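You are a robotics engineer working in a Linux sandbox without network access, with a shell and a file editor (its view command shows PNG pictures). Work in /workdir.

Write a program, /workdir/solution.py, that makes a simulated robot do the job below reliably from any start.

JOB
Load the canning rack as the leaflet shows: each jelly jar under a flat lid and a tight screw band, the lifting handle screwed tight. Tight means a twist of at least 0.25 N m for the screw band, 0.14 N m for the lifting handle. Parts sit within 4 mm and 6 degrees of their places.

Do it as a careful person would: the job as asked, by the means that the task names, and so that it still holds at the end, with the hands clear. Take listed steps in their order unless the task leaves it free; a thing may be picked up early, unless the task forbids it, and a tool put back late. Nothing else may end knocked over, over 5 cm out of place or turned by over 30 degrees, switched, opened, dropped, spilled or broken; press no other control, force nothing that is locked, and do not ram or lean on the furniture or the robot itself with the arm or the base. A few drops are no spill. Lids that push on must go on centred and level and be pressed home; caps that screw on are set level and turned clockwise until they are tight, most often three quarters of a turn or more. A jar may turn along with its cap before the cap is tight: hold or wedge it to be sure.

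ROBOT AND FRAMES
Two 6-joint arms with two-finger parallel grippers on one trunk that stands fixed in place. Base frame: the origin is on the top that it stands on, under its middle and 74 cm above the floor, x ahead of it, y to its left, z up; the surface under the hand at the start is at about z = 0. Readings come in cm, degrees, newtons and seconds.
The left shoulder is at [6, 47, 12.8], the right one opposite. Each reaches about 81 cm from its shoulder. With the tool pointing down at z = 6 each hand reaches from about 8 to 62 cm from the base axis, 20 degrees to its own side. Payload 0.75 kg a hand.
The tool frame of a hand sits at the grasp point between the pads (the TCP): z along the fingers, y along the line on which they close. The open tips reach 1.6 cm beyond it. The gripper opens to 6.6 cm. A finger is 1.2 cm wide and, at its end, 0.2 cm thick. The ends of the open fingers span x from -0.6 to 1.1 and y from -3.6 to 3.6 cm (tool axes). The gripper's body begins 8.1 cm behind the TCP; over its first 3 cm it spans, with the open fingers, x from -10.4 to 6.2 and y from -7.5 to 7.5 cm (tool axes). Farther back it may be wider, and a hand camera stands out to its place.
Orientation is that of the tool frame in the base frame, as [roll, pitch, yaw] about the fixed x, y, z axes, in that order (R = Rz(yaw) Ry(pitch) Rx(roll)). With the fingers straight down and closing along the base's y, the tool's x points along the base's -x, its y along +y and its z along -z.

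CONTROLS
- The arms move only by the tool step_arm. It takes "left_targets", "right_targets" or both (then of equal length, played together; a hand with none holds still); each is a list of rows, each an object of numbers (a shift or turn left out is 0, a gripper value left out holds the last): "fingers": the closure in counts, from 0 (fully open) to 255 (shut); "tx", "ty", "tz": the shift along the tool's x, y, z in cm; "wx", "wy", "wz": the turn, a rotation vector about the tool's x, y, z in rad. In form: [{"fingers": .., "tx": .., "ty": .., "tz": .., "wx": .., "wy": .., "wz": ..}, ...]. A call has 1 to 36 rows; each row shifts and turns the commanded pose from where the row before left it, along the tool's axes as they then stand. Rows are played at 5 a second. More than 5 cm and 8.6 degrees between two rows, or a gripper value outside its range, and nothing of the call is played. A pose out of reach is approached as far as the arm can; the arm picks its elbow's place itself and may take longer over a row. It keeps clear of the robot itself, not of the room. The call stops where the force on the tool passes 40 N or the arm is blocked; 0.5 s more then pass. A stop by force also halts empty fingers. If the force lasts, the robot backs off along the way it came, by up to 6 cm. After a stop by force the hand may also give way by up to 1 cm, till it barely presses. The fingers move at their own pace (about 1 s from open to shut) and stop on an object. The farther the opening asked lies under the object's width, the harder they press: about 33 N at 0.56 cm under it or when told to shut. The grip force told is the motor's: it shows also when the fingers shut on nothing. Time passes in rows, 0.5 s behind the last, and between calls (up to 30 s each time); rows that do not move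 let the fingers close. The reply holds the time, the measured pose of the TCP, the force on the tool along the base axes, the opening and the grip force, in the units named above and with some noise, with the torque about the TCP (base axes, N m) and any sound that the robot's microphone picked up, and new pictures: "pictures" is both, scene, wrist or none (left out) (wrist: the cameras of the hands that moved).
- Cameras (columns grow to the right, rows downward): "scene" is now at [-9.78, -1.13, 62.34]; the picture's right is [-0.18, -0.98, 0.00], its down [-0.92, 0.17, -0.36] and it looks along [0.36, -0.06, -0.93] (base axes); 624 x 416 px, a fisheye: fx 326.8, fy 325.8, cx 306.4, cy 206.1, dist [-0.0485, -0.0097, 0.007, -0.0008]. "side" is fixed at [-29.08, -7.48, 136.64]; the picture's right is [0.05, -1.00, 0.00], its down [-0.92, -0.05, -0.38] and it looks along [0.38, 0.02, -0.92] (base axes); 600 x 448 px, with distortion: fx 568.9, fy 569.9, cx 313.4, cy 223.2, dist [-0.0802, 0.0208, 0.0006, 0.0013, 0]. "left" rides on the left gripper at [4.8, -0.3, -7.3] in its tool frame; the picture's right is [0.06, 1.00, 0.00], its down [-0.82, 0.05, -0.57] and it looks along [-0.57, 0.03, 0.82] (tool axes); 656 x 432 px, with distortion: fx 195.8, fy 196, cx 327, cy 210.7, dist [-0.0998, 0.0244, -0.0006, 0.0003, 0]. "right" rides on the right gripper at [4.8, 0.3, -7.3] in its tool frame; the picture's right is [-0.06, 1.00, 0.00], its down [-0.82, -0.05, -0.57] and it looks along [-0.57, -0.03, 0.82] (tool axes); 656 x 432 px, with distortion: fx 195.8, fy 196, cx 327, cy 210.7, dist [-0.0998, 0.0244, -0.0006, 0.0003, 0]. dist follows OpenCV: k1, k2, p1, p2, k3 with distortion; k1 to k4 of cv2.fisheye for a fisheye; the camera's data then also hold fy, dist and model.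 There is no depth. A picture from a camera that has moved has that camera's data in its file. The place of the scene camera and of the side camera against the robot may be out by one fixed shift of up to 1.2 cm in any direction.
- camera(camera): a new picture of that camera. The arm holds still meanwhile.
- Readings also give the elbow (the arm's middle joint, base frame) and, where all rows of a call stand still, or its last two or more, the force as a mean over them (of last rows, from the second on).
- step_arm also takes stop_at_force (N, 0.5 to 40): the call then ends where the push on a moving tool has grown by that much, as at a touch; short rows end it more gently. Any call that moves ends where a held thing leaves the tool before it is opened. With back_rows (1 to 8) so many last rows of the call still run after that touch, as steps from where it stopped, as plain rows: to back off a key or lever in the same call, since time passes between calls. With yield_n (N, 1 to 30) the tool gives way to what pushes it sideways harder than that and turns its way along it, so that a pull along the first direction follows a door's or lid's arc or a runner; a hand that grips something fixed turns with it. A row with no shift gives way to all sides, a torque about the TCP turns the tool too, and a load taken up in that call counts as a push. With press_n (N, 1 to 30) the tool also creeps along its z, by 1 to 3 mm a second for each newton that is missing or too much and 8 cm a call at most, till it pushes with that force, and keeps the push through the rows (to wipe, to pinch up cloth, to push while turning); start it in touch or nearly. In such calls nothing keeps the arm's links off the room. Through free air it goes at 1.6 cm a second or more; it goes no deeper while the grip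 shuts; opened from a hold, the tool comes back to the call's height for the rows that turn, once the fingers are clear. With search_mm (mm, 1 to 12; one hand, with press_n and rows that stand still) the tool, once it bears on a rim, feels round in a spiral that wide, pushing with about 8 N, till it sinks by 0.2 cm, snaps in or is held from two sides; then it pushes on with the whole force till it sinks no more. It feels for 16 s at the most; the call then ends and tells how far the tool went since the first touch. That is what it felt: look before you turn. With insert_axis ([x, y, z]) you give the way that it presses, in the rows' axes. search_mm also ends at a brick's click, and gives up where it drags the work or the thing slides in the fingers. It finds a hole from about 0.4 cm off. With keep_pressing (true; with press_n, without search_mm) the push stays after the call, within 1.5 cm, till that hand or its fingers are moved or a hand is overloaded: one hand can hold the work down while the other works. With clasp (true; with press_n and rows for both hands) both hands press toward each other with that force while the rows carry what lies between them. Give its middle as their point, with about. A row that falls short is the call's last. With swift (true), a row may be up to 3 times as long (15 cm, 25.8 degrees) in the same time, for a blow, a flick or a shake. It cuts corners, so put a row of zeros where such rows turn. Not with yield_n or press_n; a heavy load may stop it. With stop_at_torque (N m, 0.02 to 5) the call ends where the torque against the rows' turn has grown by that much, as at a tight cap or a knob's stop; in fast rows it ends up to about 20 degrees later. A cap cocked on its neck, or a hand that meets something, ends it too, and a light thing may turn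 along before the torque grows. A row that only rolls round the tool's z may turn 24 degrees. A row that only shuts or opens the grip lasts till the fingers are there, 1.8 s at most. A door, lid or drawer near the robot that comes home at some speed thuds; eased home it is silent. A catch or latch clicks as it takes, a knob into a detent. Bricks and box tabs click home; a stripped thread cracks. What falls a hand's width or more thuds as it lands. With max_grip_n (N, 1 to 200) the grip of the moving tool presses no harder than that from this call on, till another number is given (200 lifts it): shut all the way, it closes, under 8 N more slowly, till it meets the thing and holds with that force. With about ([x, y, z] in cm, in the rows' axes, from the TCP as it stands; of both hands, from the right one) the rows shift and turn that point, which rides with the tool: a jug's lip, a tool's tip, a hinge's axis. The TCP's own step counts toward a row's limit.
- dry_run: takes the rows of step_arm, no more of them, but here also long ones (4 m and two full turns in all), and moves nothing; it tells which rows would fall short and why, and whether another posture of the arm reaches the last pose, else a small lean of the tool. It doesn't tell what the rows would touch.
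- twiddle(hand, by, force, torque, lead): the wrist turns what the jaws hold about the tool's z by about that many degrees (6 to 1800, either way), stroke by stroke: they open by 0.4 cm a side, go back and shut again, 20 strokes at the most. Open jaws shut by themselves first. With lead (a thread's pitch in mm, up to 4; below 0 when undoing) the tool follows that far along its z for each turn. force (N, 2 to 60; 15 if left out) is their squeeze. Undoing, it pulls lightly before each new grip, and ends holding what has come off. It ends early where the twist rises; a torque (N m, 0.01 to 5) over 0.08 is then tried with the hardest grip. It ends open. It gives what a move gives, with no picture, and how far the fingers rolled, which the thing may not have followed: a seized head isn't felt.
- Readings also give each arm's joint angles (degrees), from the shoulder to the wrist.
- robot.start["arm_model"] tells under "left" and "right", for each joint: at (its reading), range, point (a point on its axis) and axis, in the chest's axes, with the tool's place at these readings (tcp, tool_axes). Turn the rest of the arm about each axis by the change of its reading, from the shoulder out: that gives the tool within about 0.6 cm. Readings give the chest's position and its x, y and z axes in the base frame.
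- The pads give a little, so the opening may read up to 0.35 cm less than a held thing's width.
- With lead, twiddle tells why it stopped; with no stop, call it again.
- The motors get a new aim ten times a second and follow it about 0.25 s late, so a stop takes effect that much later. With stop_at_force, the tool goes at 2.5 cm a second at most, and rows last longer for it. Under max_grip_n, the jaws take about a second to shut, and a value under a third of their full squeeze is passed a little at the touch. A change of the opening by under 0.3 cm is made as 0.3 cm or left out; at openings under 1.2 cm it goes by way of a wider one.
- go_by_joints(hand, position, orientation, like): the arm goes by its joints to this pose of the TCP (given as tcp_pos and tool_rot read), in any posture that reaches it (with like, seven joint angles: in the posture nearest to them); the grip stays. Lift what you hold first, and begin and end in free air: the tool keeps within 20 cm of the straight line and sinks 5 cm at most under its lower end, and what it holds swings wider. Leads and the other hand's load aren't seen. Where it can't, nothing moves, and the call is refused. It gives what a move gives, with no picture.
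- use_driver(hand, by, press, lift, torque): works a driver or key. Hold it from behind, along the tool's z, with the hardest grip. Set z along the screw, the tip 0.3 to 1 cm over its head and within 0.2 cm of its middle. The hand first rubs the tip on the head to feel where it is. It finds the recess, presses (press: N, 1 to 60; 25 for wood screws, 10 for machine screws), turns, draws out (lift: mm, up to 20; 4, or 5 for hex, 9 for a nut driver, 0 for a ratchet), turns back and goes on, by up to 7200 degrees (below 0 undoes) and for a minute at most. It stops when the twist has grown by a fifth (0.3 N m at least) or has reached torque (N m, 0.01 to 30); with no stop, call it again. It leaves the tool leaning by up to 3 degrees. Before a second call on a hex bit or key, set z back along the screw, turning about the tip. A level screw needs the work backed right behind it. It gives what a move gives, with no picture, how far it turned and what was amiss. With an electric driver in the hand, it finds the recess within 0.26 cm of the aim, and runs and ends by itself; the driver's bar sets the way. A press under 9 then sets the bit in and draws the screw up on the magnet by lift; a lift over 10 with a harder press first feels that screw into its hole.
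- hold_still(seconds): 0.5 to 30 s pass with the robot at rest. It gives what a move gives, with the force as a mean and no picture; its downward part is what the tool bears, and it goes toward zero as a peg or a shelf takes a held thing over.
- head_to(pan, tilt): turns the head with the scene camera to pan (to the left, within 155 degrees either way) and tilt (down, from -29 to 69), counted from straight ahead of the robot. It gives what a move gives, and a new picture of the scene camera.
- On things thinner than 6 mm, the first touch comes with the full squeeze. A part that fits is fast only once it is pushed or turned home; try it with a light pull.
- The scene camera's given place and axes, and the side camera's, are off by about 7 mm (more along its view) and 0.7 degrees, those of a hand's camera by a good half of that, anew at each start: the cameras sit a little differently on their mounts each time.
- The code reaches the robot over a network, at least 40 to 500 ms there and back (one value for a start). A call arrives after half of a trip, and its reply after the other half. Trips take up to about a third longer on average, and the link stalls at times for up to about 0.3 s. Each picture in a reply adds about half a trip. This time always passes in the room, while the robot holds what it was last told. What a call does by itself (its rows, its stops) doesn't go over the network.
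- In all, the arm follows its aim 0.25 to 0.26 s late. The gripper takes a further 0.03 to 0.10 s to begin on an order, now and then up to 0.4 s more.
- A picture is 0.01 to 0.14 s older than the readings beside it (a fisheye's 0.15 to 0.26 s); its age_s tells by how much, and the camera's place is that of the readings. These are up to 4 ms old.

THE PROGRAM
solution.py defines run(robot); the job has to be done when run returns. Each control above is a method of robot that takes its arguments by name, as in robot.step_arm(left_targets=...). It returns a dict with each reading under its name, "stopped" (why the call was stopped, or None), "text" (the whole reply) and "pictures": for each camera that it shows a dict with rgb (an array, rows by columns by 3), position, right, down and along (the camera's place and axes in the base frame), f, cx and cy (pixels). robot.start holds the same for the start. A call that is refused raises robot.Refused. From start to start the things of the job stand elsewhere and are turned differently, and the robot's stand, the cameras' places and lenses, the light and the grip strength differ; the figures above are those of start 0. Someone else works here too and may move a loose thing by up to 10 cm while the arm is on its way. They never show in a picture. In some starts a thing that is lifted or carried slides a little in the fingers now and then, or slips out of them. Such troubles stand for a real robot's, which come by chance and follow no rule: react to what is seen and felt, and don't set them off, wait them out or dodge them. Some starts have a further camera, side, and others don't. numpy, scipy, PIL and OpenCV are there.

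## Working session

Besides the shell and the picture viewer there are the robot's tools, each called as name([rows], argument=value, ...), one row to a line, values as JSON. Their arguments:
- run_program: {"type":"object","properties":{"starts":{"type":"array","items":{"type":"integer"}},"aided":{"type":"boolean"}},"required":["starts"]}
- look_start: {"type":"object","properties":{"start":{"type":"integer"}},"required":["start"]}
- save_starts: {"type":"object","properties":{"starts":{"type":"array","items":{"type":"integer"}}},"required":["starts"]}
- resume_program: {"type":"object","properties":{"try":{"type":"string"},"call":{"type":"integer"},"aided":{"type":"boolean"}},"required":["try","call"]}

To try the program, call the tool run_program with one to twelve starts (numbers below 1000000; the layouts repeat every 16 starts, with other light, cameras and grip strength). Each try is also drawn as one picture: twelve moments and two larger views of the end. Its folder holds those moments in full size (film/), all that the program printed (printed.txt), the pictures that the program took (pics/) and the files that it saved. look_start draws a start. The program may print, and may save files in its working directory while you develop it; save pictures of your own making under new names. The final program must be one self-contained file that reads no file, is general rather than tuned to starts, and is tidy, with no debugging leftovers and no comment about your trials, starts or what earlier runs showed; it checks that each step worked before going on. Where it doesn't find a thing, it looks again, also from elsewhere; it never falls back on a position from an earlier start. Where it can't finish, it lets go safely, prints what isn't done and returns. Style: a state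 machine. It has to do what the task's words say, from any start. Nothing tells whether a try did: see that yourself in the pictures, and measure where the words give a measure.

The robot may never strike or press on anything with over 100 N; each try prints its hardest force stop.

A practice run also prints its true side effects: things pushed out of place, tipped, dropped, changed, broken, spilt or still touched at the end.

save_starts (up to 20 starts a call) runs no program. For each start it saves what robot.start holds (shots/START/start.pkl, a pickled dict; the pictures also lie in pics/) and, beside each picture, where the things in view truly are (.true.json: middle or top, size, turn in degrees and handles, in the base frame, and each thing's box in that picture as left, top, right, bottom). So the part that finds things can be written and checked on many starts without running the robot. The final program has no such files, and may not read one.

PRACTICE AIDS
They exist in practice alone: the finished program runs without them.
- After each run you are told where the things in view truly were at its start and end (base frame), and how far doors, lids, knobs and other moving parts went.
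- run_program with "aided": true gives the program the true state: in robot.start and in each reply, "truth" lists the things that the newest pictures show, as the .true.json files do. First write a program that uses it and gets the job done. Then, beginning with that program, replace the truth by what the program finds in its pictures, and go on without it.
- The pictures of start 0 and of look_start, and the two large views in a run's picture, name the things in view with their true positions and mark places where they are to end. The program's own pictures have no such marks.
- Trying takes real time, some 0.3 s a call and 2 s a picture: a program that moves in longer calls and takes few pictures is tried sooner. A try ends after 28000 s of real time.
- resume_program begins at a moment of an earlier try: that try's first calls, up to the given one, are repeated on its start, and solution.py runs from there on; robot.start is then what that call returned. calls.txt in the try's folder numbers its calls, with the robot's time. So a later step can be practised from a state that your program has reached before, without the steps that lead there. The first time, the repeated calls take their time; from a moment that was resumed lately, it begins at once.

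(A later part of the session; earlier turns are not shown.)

```bash
cd /workdir; ls; wc -l src/*.py dev/*.py; cat build.sh
```

```text
__pycache__
build.sh
core.py
dev
mont.py
old
pics
runs
shots
solution.py
src
start0
tools_overview.py
   289 src/a_geometry.py
   256 src/b_calib.py
   400 src/c_vision.py
   224 src/d_arm.py
   402 src/e_room.py
   637 src/f_job.py
     9 dev/after.py
    12 dev/an1.py
    20 dev/an2.py
    18 dev/an3.py
    17 dev/an4.py
    48 dev/an5.py
    21 dev/an6.py
    52 dev/an7.py
    43 dev/an8.py
    26 dev/an9.py
    26 dev/armx.py
    19 dev/carve.py
     1 dev/cfg.py
    42 dev/common.py
    35 dev/data.py
    55 dev/drops.py
     4 dev/ed.py
    18 dev/esr.py
    42 dev/evalf.py
    44 dev/evalm.py
    52 dev/evals.py
     9 dev/evalstray.py
   151 dev/fake.py
    28 dev/fric.py
    98 dev/harness.py
    32 dev/kin.py
    26 dev/layouts.py
    16 dev/lidd.py
    11 dev/lidh.py
    11 dev/load.py
    29 dev/log.py
    38 dev/plantest.py
    14 dev/plantest2.py
    46 dev/rings.py
    23 dev/show.py
    14 dev/stiff.py
    14 dev/stray.py
    25 dev/t.py
    15 dev/tr.py
    57 dev/twohand.py
    25 dev/views.py
    79 dev/vis0.py
     7 dev/vm.py
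    17 dev/vs.py
    58 dev/x0.py
    53 dev/x1.py
    35 dev/x2.py
    44 dev/x3.py
    16 dev/x4.py
  3803 total
#!/bin/bash
# ./build.sh            -> final solution.py ;  ./build.sh dev/x.py ... -> with dev harness appended
cd /workdir
cat src/*.py > core.py
if [ $# -gt 0 ]; then cat core.py dev/log.py "$@" > solution.py; else cp core.py solution.py; fi
python3 -m py_compile solution.py && wc -l solution.py
```

```bash
cd /workdir; cat src/a_geometry.py src/b_calib.py
```

```text
"""Loads a canning rack: four jars, four flat lids, four screw bands, then the lifting handle.

Lengths are in cm, angles in radians unless marked with DEG. The holes of the rack serve as a
calibration target, so that each arm learns where its hand truly is; every grasp and every
placement is then aimed with the hand camera.
"""
from collections import Counter, namedtuple
from functools import cached_property, lru_cache
from itertools import islice

import cv2
import numpy as np
from scipy import ndimage
from scipy.optimize import least_squares, linear_sum_assignment
from scipy.spatial import cKDTree
from scipy.spatial.transform import Rotation

DEG = np.pi / 180
UP = np.array([0.0, 0.0, 1.0])
CIRCLE = np.array([[np.cos(a), np.sin(a), 0.0] for a in np.arange(12) * np.pi / 6])

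# The arms
UPPER_ARM, UPPER_BEND, FOREARM, HAND = np.hypot(30, 6), np.arctan2(6, 30), 30.0, 19.98
JOINT_LOW = np.array([-165, -95, 41, -160, 15, -170]) * DEG
JOINT_HIGH = np.array([165, 66, 172, 160, 121, 170]) * DEG
JOINT_PLAY = np.array([0.14, 0.90, 0.50, 0.18, 0.32, 0.10]) * DEG
JOINT_SPRING = 260 / DEG  # of shoulder and elbow, in N cm for each radian
FULL_OPENING, TIP, PAD_X, PAD_Z = 6.6, 1.6, 0.27, 1.1

# The rack
HOLE_PITCH, PLATE_R, PLATE_Z = 1.2, 10.1, 0.7
CUP_OFFSET, CUP_R, CUP_Z = 4.6, 3.24, 2.85
STUD_Z = 3.4

# The parts: their places in the rack, their size, where the TCP stands over their underside and off
# their axis, and the width and force of the grip
Kind = namedtuple("Kind", "name places radius height grip offset width squeeze")
CUPS, STUD = (0, 1, 2, 3), 4
JAR = Kind("jar", CUPS, 2.8, 6.6, 5.3, PAD_X, 5.5, 200)
LID = Kind("lid", CUPS, 2.5, 0.45, 1.42, PAD_X, 4.85, 12)
BAND = Kind("band", CUPS, 2.85, 1.5, 2.0, 0.1, 5.55, 200)
HANDLE = Kind("handle", (STUD,), 1.5, 11.3, 10.6, 0.1, 2.85, 200)
LEAFLET_ORDER, BELOW = (JAR, LID, BAND, HANDLE), {LID: JAR, BAND: LID}
KNOB_Z, JELLY_Z = 10.15, 6.3
BOARD_Z, LID_RESTS = 0.7, (0.0, 1.5)  # a lid rests on the table or on a peg of the board

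# Grips across a part that lies anyhow: height, width, and the least and most degrees between its axis and the hand
ANY_GRIPS = {JAR: ((4.0, 5.5, 0, 180), (2.2, 5.5, 120, 180)), LID: ((0.22, 4.85, 0, 180),), BAND: ((0.75, 5.55, 0, 180),),
             HANDLE: ((6.8, 0.9, 52, 124), (3.5, 0.9, 52, 124), (KNOB_Z, 2.85, 0, 25))}
TOPPLING = (30, 45, 58, 66)  # tilts in degrees from which a lid or a band comes to lie the right way up

# The edges that the parts show: of cylinders (radius, from, to), and arcs (radius, height, near side 1 or far side -1)
PROFILES = {JAR: ([], [(2.1, 6.6, 1), (2.17, 6.0, -1)]),
            LID: ([], [(2.5, 0.3, 0)]),
            BAND: ([(2.79, 0.0, 1.45)], [(2.0, 1.5, 0)]),
            HANDLE: ([(1.48, 0.2, 0.7), (0.5, 0.7, 9.1), (1.43, 9.15, 10.98)], [])}

TIPPED_JAR = ([(2.47, 0.35, 4.6), (2.08, 4.6, 6.1)], [])

# Rings (radius, height) on which the parts show their colours
COLOURED = {JAR: ((1.6, 1.5), (1.6, 3.5), (1.4, 5.5)), LID: ((0.7, 0.25), (1.5, 0.25), (2.2, 0.25)),
            BAND: ((2.2, 1.3), (2.6, 1.3)), HANDLE: ((0.8, 9.6), (0.8, 10.6))}
LEAST_COLOUR = {JAR: 0.55, LID: 0.88, BAND: 0.4, HANDLE: 0.45}
LEAST_GUESS = {JAR: 0.25, LID: 0.55, BAND: 0.45, HANDLE: 0.3}
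LEAST_EDGES = {JAR: 0.7, LID: 0.76, BAND: 0.72, HANDLE: 0.63}

# The part of the table that is searched, and how the leaflet leans: how far behind its foot, how high
TABLE_LOW, TABLE_HIGH, WALL_Y = (-9, -68), (66, 68), 69
LEAFLET_SLOPE = ((1.5, 6), (3.5, 12), (5.5, 18), (7.5, 27))

# Heights of the parts' undersides in the rack: where they first touch, and where they end
TOUCH_Z = {JAR: PLATE_Z, LID: 7.1, BAND: 6.85, HANDLE: 2.5}
SEAT_Z = {JAR: PLATE_Z, LID: 7.1, BAND: 6.25, HANDLE: 2.0}

# Tightening a band: heights of the two grips, half the turning hand's sweep, and the twists to reach (N m)
HOLD_Z, TURN_Z, SWEEP = 4.2, 7.3, 8 * DEG
HOLDER_TWIST, TURNER_TWIST, HANDLE_TWIST = 0.33, 0.5, 0.27
LIGHT_PRESS, FIRM_PRESS = 5.0, 9.0
MAX_SWEEPS, MAX_HANDLE_STEPS = 30, 170
PATIENCE = 60  # states that may pass without progress

# Looks at the rack for calibration: how far short of it and aside, how high, turn and pitch in degrees
CALIBRATION_POSES = ((5, 0, 16, 0, 15), (2, -3, 13, 50, 15), (2, 3, 13, -50, 15), (12, 0, 12, 0, -15),
                     (0, 0, 17, 150, 0), (0, 0, 17, -150, 0), (8, 0, 20, 0, 20))


def rot_y(a):
    c, s = np.cos(a), np.sin(a)
    return np.array([[c, 0, s], [0, 1, 0], [-s, 0, c]])


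def rot_z(a):
    c, s = np.cos(a), np.sin(a)
    return np.array([[c, -s, 0], [s, c, 0], [0, 0, 1]])


def from_vector(v):
    return cv2.Rodrigues(np.asarray(v, float))[0]


def to_vector(R):
    return Rotation.from_matrix(R).as_rotvec()


def unit(v):
    return v / np.linalg.norm(v, axis=-1, keepdims=True)


def wrap(a, period=2 * np.pi):
    return (a + period / 2) % period - period / 2


def at_height(p, z):
    return np.array([p[0], p[1], z], float)


def towards(heading):
    return np.array([np.cos(heading), np.sin(heading), 0.0])


def heading_of(direction):
    return float(np.arctan2(direction[1], direction[0]))


def gap(a, b):
    """Distance between two points as seen from above."""
    return float(np.hypot(a[0] - b[0], a[1] - b[1]))


def lean(axis):
    """Angle between a direction and the vertical."""
    return float(np.arccos(np.clip(axis[2], -1, 1)))


def angle_between(R0, R1):
    return float(np.linalg.norm(to_vector(R0.T @ R1)))


def turn_onto(a, b):
    """The smallest rotation that takes direction a to direction b."""
    normal = np.cross(a, b) + [1e-12, 0, 0]
    return from_vector(unit(normal) * np.arctan2(np.linalg.norm(normal), a @ b))


def facing(heading, pitch=0.0):
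    """Fingers down, the hand camera looking towards heading; a pitch below 0 points them ahead."""
    return rot_z(heading) @ rot_y(pitch) @ np.diag([-1.0, 1.0, -1.0])


def forward(q, longer=(0.0, 0.0)):
    """Tool pose for joint angles q, measured from the shoulder."""
    waist = rot_z(q[0])
    forearm = waist @ rot_y(q[1] + q[2])
    R = forearm @ rot_z(q[3]) @ rot_y(q[4]) @ rot_z(q[5])
    elbow = (waist @ rot_y(q[1] + UPPER_BEND))[:, 2] * (UPPER_ARM + longer[0])
    return elbow + forearm[:, 2] * (FOREARM + longer[1]) + R[:, 2] * HAND, R


def inverse(p, R, longer=(0.0, 0.0)):
    """Joint angles for a tool pose measured from the shoulder; beyond reach the arm is stretched."""
    upper, fore = UPPER_ARM + longer[0], FOREARM + longer[1]
    wrist = p - R[:, 2] * HAND
    bend = np.arccos(np.clip((wrist @ wrist - upper ** 2 - fore ** 2) / (2 * upper * fore), -1, 1))
    rise = np.arctan2(np.hypot(*wrist[:2]), wrist[2]) - np.arctan2(fore * np.sin(bend), upper + fore * np.cos(bend))
    waist = np.arctan2(wrist[1], wrist[0])
    M = (rot_z(waist) @ rot_y(rise + bend)).T @ R
    return np.array([waist, rise - UPPER_BEND, bend + UPPER_BEND, np.arctan2(M[1, 2], M[0, 2]),
                     np.arccos(np.clip(M[2, 2], -1, 1)), np.arctan2(M[2, 1], -M[2, 0])])


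class Thing:
    """A part: the middle of its underside, its axis, how clearly and in how many close views it was seen, and
    whether it is astray, that is, not simply upright on the table or on a peg."""

    def __init__(self, kind, p, axis=UP):
        self.kind, self.p, self.axis = kind, np.array(p, float), np.array(axis, float)
        self.score, self.looks, self.astray = 0.0, 0, lean(self.axis) > 1 * DEG

    @property
    def middle(self):
        return self.p + self.axis * self.kind.height / 2

    def carried(self, p, R):
        """A thing given in the frame (p, R), as seen from outside."""
        return Thing(self.kind, p + R @ self.p, R @ self.axis)

    def relative(self, p, R):
        return Thing(self.kind, R.T @ (self.p - p), R.T @ self.axis)

    def moved(self, middle, axis):
        thing = posed_at(self.kind, middle, axis)
        thing.score, thing.looks = self.score, self.looks
        return thing

    def flipped(self):
        return self.moved(self.middle, -self.axis)


def posed_at(kind, middle, axis):
    return Thing(kind, middle - axis * kind.height / 2, axis)


class View:
    """A picture with its lens and the pose of its camera."""

    def __init__(self, picture):
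        self.rgb = picture["rgb"].astype(np.float32)
        self.K = np.array([[picture["f"], 0, picture["cx"]],
                           [0, picture.get("fy", picture["f"]), picture["cy"]], [0, 0, 1.0]])
        self.fisheye = picture.get("model") == "fisheye"
        self.dist = np.array(picture.get("dist", np.zeros(5)), float)
        self.p = np.array(picture["position"], float)
        u, _, vt = np.linalg.svd(np.array([picture["right"], picture["down"], picture["along"]], float).T)
        self.R = u @ vt
        self.blind = np.zeros(self.rgb.shape[:2], np.float32)
        self.screens = []

    @cached_property
    def colours(self):
        return Colours(self.rgb)

    def pixels(self, local):
        z = np.maximum(local[..., 2], 1e-2)
        x, y, k = local[..., 0] / z, local[..., 1] / z, self.dist
        r2 = x * x + y * y
        if self.fisheye:
            r = np.sqrt(r2) + 1e-12
            t = np.arctan(r)
            scale = t * (1 + t ** 2 * (k[0] + t ** 2 * (k[1] + t ** 2 * (k[2] + t ** 2 * k[3])))) / r
            u, v = x * scale, y * scale
        else:
            r2 = np.minimum(r2, 9.0)
            scale = 1 + r2 * (k[0] + r2 * (k[1] + r2 * k[4]))
            u = x * scale + 2 * k[2] * x * y + k[3] * (r2 + 2 * x * x)
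            v = y * scale + k[2] * (r2 + 2 * y * y) + 2 * k[3] * x * y
        return np.stack([self.K[0, 0] * u + self.K[0, 2], self.K[1, 1] * v + self.K[1, 2]], -1)

    def project(self, points):
        return self.pixels((np.asarray(points, float) - self.p) @ self.R)

    @staticmethod
    def sample(image, uv, outside=0):
        uv = np.clip(uv, -1e4, 1e4).astype(np.float32)
        grid = uv if uv.ndim == 3 else uv[None]
        values = cv2.remap(image, grid[..., 0], grid[..., 1], cv2.INTER_LINEAR,
                           borderMode=cv2.BORDER_CONSTANT, borderValue=outside)
        return values if uv.ndim == 3 else values[0]

    def sees(self, uv):
        return self.sample(self.blind, uv, outside=1) < 0.05

    def in_sight(self, points):
        """Which points are in the picture and not behind one of its screens, upright cylinders (x, y, radius, top)."""
        clear, rays = self.sees(self.project(points)), self.p - points
        for x, y, radius, top in self.screens:
            offset = [x, y] - points[..., :2]
            nearest = (offset * rays[..., :2]).sum(axis=-1) / ((rays[..., :2] ** 2).sum(axis=-1) + 1e-9)
            along = np.clip(nearest, 0, (top - points[..., 2]) / rays[..., 2])
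            clear &= (points[..., 2] > top) | (np.linalg.norm(offset - along[..., None] * rays[..., :2], axis=-1) > radius)
        return clear

    def hide(self, points):
        """Marks what a convex body with these corners covers as blind."""
        points = points[unit(points - self.p) @ self.R[:, 2] > 0.15]
        if len(points) > 2:
            cv2.fillConvexPoly(self.blind, cv2.convexHull(np.clip(self.project(points), -3000, 3000).astype(np.int32)), 1.0)

    def shows(self, thing):
        around = thing.middle + thing.kind.radius * np.array([[1, 0, 0], [-1, 0, 0], [0, 1, 0], [0, -1, 0]])
        return bool(np.all(self.sees(self.project(around))))


class Plan:
    """A view redrawn from above on the level plane through centre."""

    def __init__(self, view, centre, half, step):
        half = np.broadcast_to(half, 2)
        self.view, self.step, self.z = view, step, centre[2]
        self.origin = np.array(centre[:2]) - half
        x, y = np.meshgrid(*(self.origin[k] + np.arange(0, 2 * half[k], step) for k in (0, 1)), indexing="ij")
        self.xy = np.stack([x, y], -1)
        self.uv = view.project(np.dstack([x, y, np.full_like(x, self.z)]))
        self.seen = view.sees(self.uv)

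    def draw(self, image):
        return self.view.sample(image, self.uv)

    def point(self, index):
        return at_height(self.origin + np.asarray(index) * self.step, self.z)


# ---------------------------------------------------------------- calibration

def strongest_edges(view, image, uv, normals, reach, signed=True):
    """Offsets along the normals, and strengths, of the steepest rise of image near each pixel."""
    steps = np.arange(-reach - 1, reach + 1.01, 0.5)
    lines = uv[:, None] + normals[:, None] * steps[:, None]
    beside = 1.3 * normals[:, None, ::-1] * [1, -1]
    profile = sum(view.sample(image, lines + side * beside) for side in (-1, 0, 1)) / 3
    slope = ndimage.gaussian_filter1d(profile, 1.4, axis=1, order=1, mode="nearest") * 2
    if not signed:
        slope = np.linalg.norm(slope.reshape(len(uv), len(steps), -1), axis=2)
    rows = np.arange(len(uv))
    k = np.argmax(slope[:, 2:-2], axis=1) + 2
    before, peak, after = slope[rows, k - 1], slope[rows, k], slope[rows, k + 1]
    offset = steps[k] + 0.25 * (before - after) / np.minimum(before - 2 * peak + after, -1e-6)
    clear = view.sees(lines)
    valid = (peak >= before) & (peak >= after) & clear[rows, k - 2] & clear[rows, k + 2]
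    return np.where(valid, offset, 0.0), np.where(valid, peak, 0.0)


def finger_edges(opening):
    """Points on the outline of the finger tips in the tool frame, and their directions."""
    points, directions = [], []
    for sign in (-1, 1):
        y = sign * (opening / 2 + 0.09)
        near, far = np.array([0.8, y, TIP]), np.array([-0.27, y, TIP + 0.02])
        outer, inner = np.array([0.2, 0.43 * sign, -1]), np.array([-0.31, 0.075 * sign, -1])
        for start, way, span, order in ((near, outer, (0.5, 2.2), -1), (near, far - near, (0.25, 0.75), 1),
                                        (far, inner, (0.5, 2.4), 1)):
            for t in np.linspace(*span, 10):
                points.append(start + way * t)
                directions.append(way * order * sign)
    return np.array(points), np.array(directions)


def finger_solids(opening):
    """Corners of two convex pieces per finger that enclose it, in the tool frame."""
    pieces = (((-0.4, 0.95, 0.0, 0.3, 1.65), (-1.5, 1.7, 0.2, 2.2, -2.5), (-2.2, 1.0, 0.4, 2.5, -5.5)),
              ((-1.5, 1.8, 1.2, 4.5, -2.0), (-2.4, 1.9, 0.4, 5.5, -6.0)))
    return [np.array([[x, sign * (opening / 2 + y), z] for x0, x1, y0, y1, z in piece
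                      for x in (x0, x1) for y in (y0, y1)]) for sign in (-1, 1) for piece in pieces]


def dark_spots(view, centre):
    """Places of the small dark spots on the plane of the rack's plate."""
    step = 0.06
    plan = Plan(view, at_height(centre, PLATE_Z), PLATE_R + 3, step)
    grey = plan.draw(view.rgb.mean(axis=2))
    core = cv2.GaussianBlur(grey, (0, 0), 0.1 / step)
    around = np.array([np.roll(core, np.round(0.45 / step * np.array([np.cos(a), np.sin(a)])).astype(int), (0, 1))
                       for a in np.arange(12) * np.pi / 6])
    depth = around.mean(axis=0) - core
    response = cv2.GaussianBlur(grey, (0, 0), 0.3 / step) - cv2.GaussianBlur(grey, (0, 0), 0.13 / step)
    peaks = ((response == ndimage.maximum_filter(response, 9)) & (around.min(axis=0) - core > 0.55 * depth)
             & (depth > np.maximum(0.14 * core, 5)) & ndimage.binary_erosion(plan.seen, iterations=4))
    i, j = np.nonzero(peaks)
    shift = [0.5 * (a - b) / np.minimum(a - 2 * response[i, j] + b, -1e-6)
             for a, b in ((response[i - 1, j], response[i + 1, j]), (response[i, j - 1], response[i, j + 1]))]
    return plan.origin + np.c_[i + shift[0], j + shift[1]] * step


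def grow_lattice(spots):
    """The spots that form a square lattice, their lattice indices and its turn."""
    tree = cKDTree(spots)
    pairs = tree.query_pairs(HOLE_PITCH * 1.2, output_type="ndarray")
    links = spots[pairs[:, 1]] - spots[pairs[:, 0]]
    links = links[np.linalg.norm(links, axis=1) > HOLE_PITCH * 0.8]
    turn = np.angle(np.exp(4j * np.arctan2(links[:, 1], links[:, 0])).sum()) / 4
    crowd = np.array([len(near) for near in tree.query_ball_point(spots, HOLE_PITCH * 1.7)])
    affine = np.c_[spots, np.ones(len(spots))]
    best, best_index = np.zeros(len(spots), bool), spots
    for seed in np.argsort(-crowd)[:6]:
        grid = (spots - spots[seed]) @ rot_z(turn)[:2, :2] / HOLE_PITCH
        distance = np.linalg.norm(grid, axis=1)
        for radius in (1.7, 2.5, 3.5, 5, 7, 10, 14, 25, 25):
            index = np.round(grid)
            fits = (distance < radius) & (np.linalg.norm(grid - index, axis=1) < 0.25)
            if fits.sum() < 4:
                break
            H = cv2.findHomography(spots[fits], index[fits])[0] if fits.sum() >= 14 and radius > 3 else None
            if H is not None:
                grid = cv2.perspectiveTransform(spots[None], H)[0]
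            else:
                grid = affine @ np.linalg.lstsq(affine[fits], index[fits], rcond=None)[0]
        fits = np.linalg.norm(grid - np.round(grid), axis=1) < 0.12
        if fits.sum() > best.sum():
            best, best_index = fits, np.round(grid)
    return spots[best], best_index[best], turn


def sight_rack(view, centre, turn):
    """Pose of the camera in the rack's frame with its covariance, from the holes; None if unsure."""
    spots = dark_spots(view, centre)
    if len(spots) < 18:
        return None
    spots, index, found = grow_lattice(spots)
    if len(spots) < 18:
        return None
    quarters = np.round((turn - found) / (np.pi / 2))
    found += quarters * np.pi / 2
    index = np.round(index @ rot_z(quarters * np.pi / 2)[:2, :2])
    expected = np.median(index - (spots - centre[:2]) @ rot_z(found)[:2, :2] / HOLE_PITCH, axis=0)
    choices = []
    for shift in np.ndindex(9, 9):
        middle = np.floor(expected) + np.array(shift) - 3.5
        radius = np.linalg.norm(index - middle, axis=1)
        in_cup_wall = np.abs(np.linalg.norm(np.abs(index - middle) * HOLE_PITCH - CUP_OFFSET, axis=1) - CUP_R) < 0.2
        misfits = np.sum((radius > 7.9) | (radius < 1) | in_cup_wall)
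        choices.append((misfits + 0.8 * np.linalg.norm(middle - expected), misfits, tuple(middle)))
    choices.sort()
    if choices[0][1] > 2 or choices[1][0] - choices[0][0] < 0.6:
        return None
    holes = np.c_[(index - choices[0][2]) * HOLE_PITCH, np.full(len(index), PLATE_Z)]
    uv = view.project(np.c_[spots, holes[:, 2]])
    p, R = rot_z(-found) @ (view.p - at_height(centre, 0)), rot_z(-found) @ view.R

    def misses(x):
        return (view.pixels((holes - p - x[:3]) @ from_vector(x[3:]) @ R) - uv).ravel()

    fit = least_squares(misses, np.zeros(6), loss="soft_l1", f_scale=0.3)
    fit = least_squares(misses, fit.x, loss="cauchy", f_scale=0.15)
    if np.median(np.abs(fit.fun)) > 0.3:
        return None
    return p + fit.x[:3], from_vector(fit.x[3:]) @ R, 0.15 ** 2 * np.linalg.inv(fit.jac.T @ fit.jac + 1e-6 * np.eye(6))


class Calibration:
    """How the two arms, their cameras and the rack truly stand, kept up by one Kalman filter."""

    RACK = np.arange(38, 41)

    def __init__(self):
        self.x = np.zeros(41)
        self.P = np.diag(np.r_[ArmModel.SPREAD, ArmModel.SPREAD, 1.0, 1.0, 1.0] ** 2)

    @property
    def rack(self):
        return at_height(self.x[self.RACK], 0)

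    @property
    def rack_turn(self):
        return self.x[self.RACK][2]

    def cup(self, number):
        return self.rack + rot_z(self.rack_turn + number * np.pi / 2) @ [CUP_OFFSET, CUP_OFFSET, PLATE_Z]

    def put_rack(self, centre):
        self.x[self.RACK[:2]] = centre[:2]
        self.P[self.RACK, :] = self.P[:, self.RACK] = 0
        self.loosen_rack(1.5, 30 * DEG)

    def loosen_rack(self, distance, angle):
        self.P[self.RACK, self.RACK] += np.array([distance, distance, angle]) ** 2

    def estimate(self, misses, noise, involved):
        """The state and covariance that explain a measurement, and how surprising it was."""
        x = self.x
        for _ in range(3):
            r = misses(x)
            H = np.zeros((len(r), len(x)))
            H[:, involved] = np.array([misses(x + step) - r for step in np.eye(len(x))[involved] * 1e-5]).T / 1e-5
            innovation, S = H @ (x - self.x) - r, H @ self.P @ H.T + noise
            gain = np.linalg.solve(S, H @ self.P).T
            x = self.x + gain @ innovation
        P = self.P - gain @ S @ gain.T
        return x, (P + P.T) / 2, innovation @ np.linalg.solve(S, innovation)


class ArmModel:
    """One arm's part of the calibration: from joint readings to the true poses of tool and camera."""

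    JOINTS, LONGER, BASE, BASE_TILT = slice(0, 6), slice(6, 8), slice(8, 11), slice(11, 13)
    MOUNT, MOUNT_TURN = slice(13, 16), slice(16, 19)
    SPREAD = np.r_[np.array([1.2, 0.6, 0.6, 2.5, 2.5, 3.5]) * DEG, 0.1, 0.1, 0.4, 0.2, 0.15, 0.2 * DEG, 0.2 * DEG,
                   0.4, 0.4, 0.4, np.full(3, 0.3 * DEG)]

    def __init__(self, calibration, number, shoulder, mount_p, mount_R):
        self.calibration, self.own = calibration, np.arange(19) + 19 * number
        self.shoulder, self.mount_p, self.mount_R = shoulder, mount_p, mount_R

    def state(self, x=None):
        return (self.calibration.x if x is None else x)[self.own]

    def tool(self, q, x=None):
        own = self.state(x)
        p, R = forward(q + own[self.JOINTS], own[self.LONGER])
        tilt = from_vector(np.r_[own[self.BASE_TILT], 0])
        return self.shoulder + own[self.BASE] + tilt @ p, tilt @ R

    def joints(self, p, R):
        own = self.state()
        tilt = from_vector(np.r_[own[self.BASE_TILT], 0])
        return inverse(tilt.T @ (p - self.shoulder - own[self.BASE]), tilt.T @ R, own[self.LONGER]) - own[self.JOINTS]

    def mount(self, x=None):
        own = self.state(x)
        return self.mount_p + own[self.MOUNT], from_vector(own[self.MOUNT_TURN]) @ self.mount_R

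    def camera(self, q, x=None):
        (p, R), (mount_p, mount_R) = self.tool(q, x), self.mount(x)
        return p + R @ mount_p, R @ mount_R

    def add_rack(self, q, sighting):
        """Learns from the camera's pose as seen against the rack; tells whether that made sense."""
        calibration = self.calibration
        seen_p, seen_R, noise = sighting

        def misses(x):
            (p, R), rack = self.camera(q, x), x[calibration.RACK]
            back = rot_z(-rack[2])
            return np.r_[back @ (p - at_height(rack, 0)) - seen_p, to_vector(back @ R @ seen_R.T)]

        noise = noise + np.diag(np.r_[np.full(3, 0.04), np.full(3, 0.08 * DEG)] ** 2)
        involved = np.r_[self.own, calibration.RACK]
        x, P, surprise = calibration.estimate(misses, noise, involved)
        if surprise > 25:
            calibration.loosen_rack(2.0, 10 * DEG)
            x, P, surprise = calibration.estimate(misses, noise, involved)
        if surprise < 60:
            calibration.x, calibration.P = x, P
        return surprise < 60

    def add_fingers(self, views, opening):
        """Finds the camera's mount from the outline of the open fingers; tells whether it was clear."""
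        calibration, view = self.calibration, views[0]
        view.blind[:] = 0
        bright = np.max([v.rgb[..., 1] for v in views], axis=0)
        image = np.minimum(bright, np.percentile(bright, 60))
        points, directions = finger_edges(opening)

        def outline(x, along=0.0):
            p, R = self.mount(x)
            return view.pixels((points + along * directions - p) @ R)

        x = calibration.x.copy()
        normals = unit(outline(x, 0.01) - outline(x)) @ np.array([[0, 1], [-1, 0]])
        smooth = cv2.GaussianBlur(image, (0, 0), 1.5)
        trials = np.stack(np.meshgrid(*[np.arange(-1.2, 1.21, 0.1)] * 3), -1).reshape(-1, 1, 3)
        p, R = self.mount()
        moved = view.pixels((points - p - trials) @ R)
        contrast = view.sample(smooth, moved + 2 * normals) - view.sample(smooth, moved - 2 * normals)
        x[self.own[self.MOUNT]] += trials[np.argmax(contrast.sum(axis=1)), 0]
        for reach in (3, 2):
            uv = outline(x)
            offset, strength = strongest_edges(view, image, uv, normals, reach)
            good, target = strength > 0.3 * np.median(strength), uv + normals * offset[:, None]
            if good.sum() < 40:
                return False
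            x, P, _ = calibration.estimate(lambda x: ((outline(x) - target) * normals).sum(axis=1)[good],
                                           0.4 ** 2 * np.eye(good.sum()), self.own[self.MOUNT.start:])
        if np.median(np.abs(offset[good])) > 0.5:
            return False
        calibration.x, calibration.P = x, P
        return True
```

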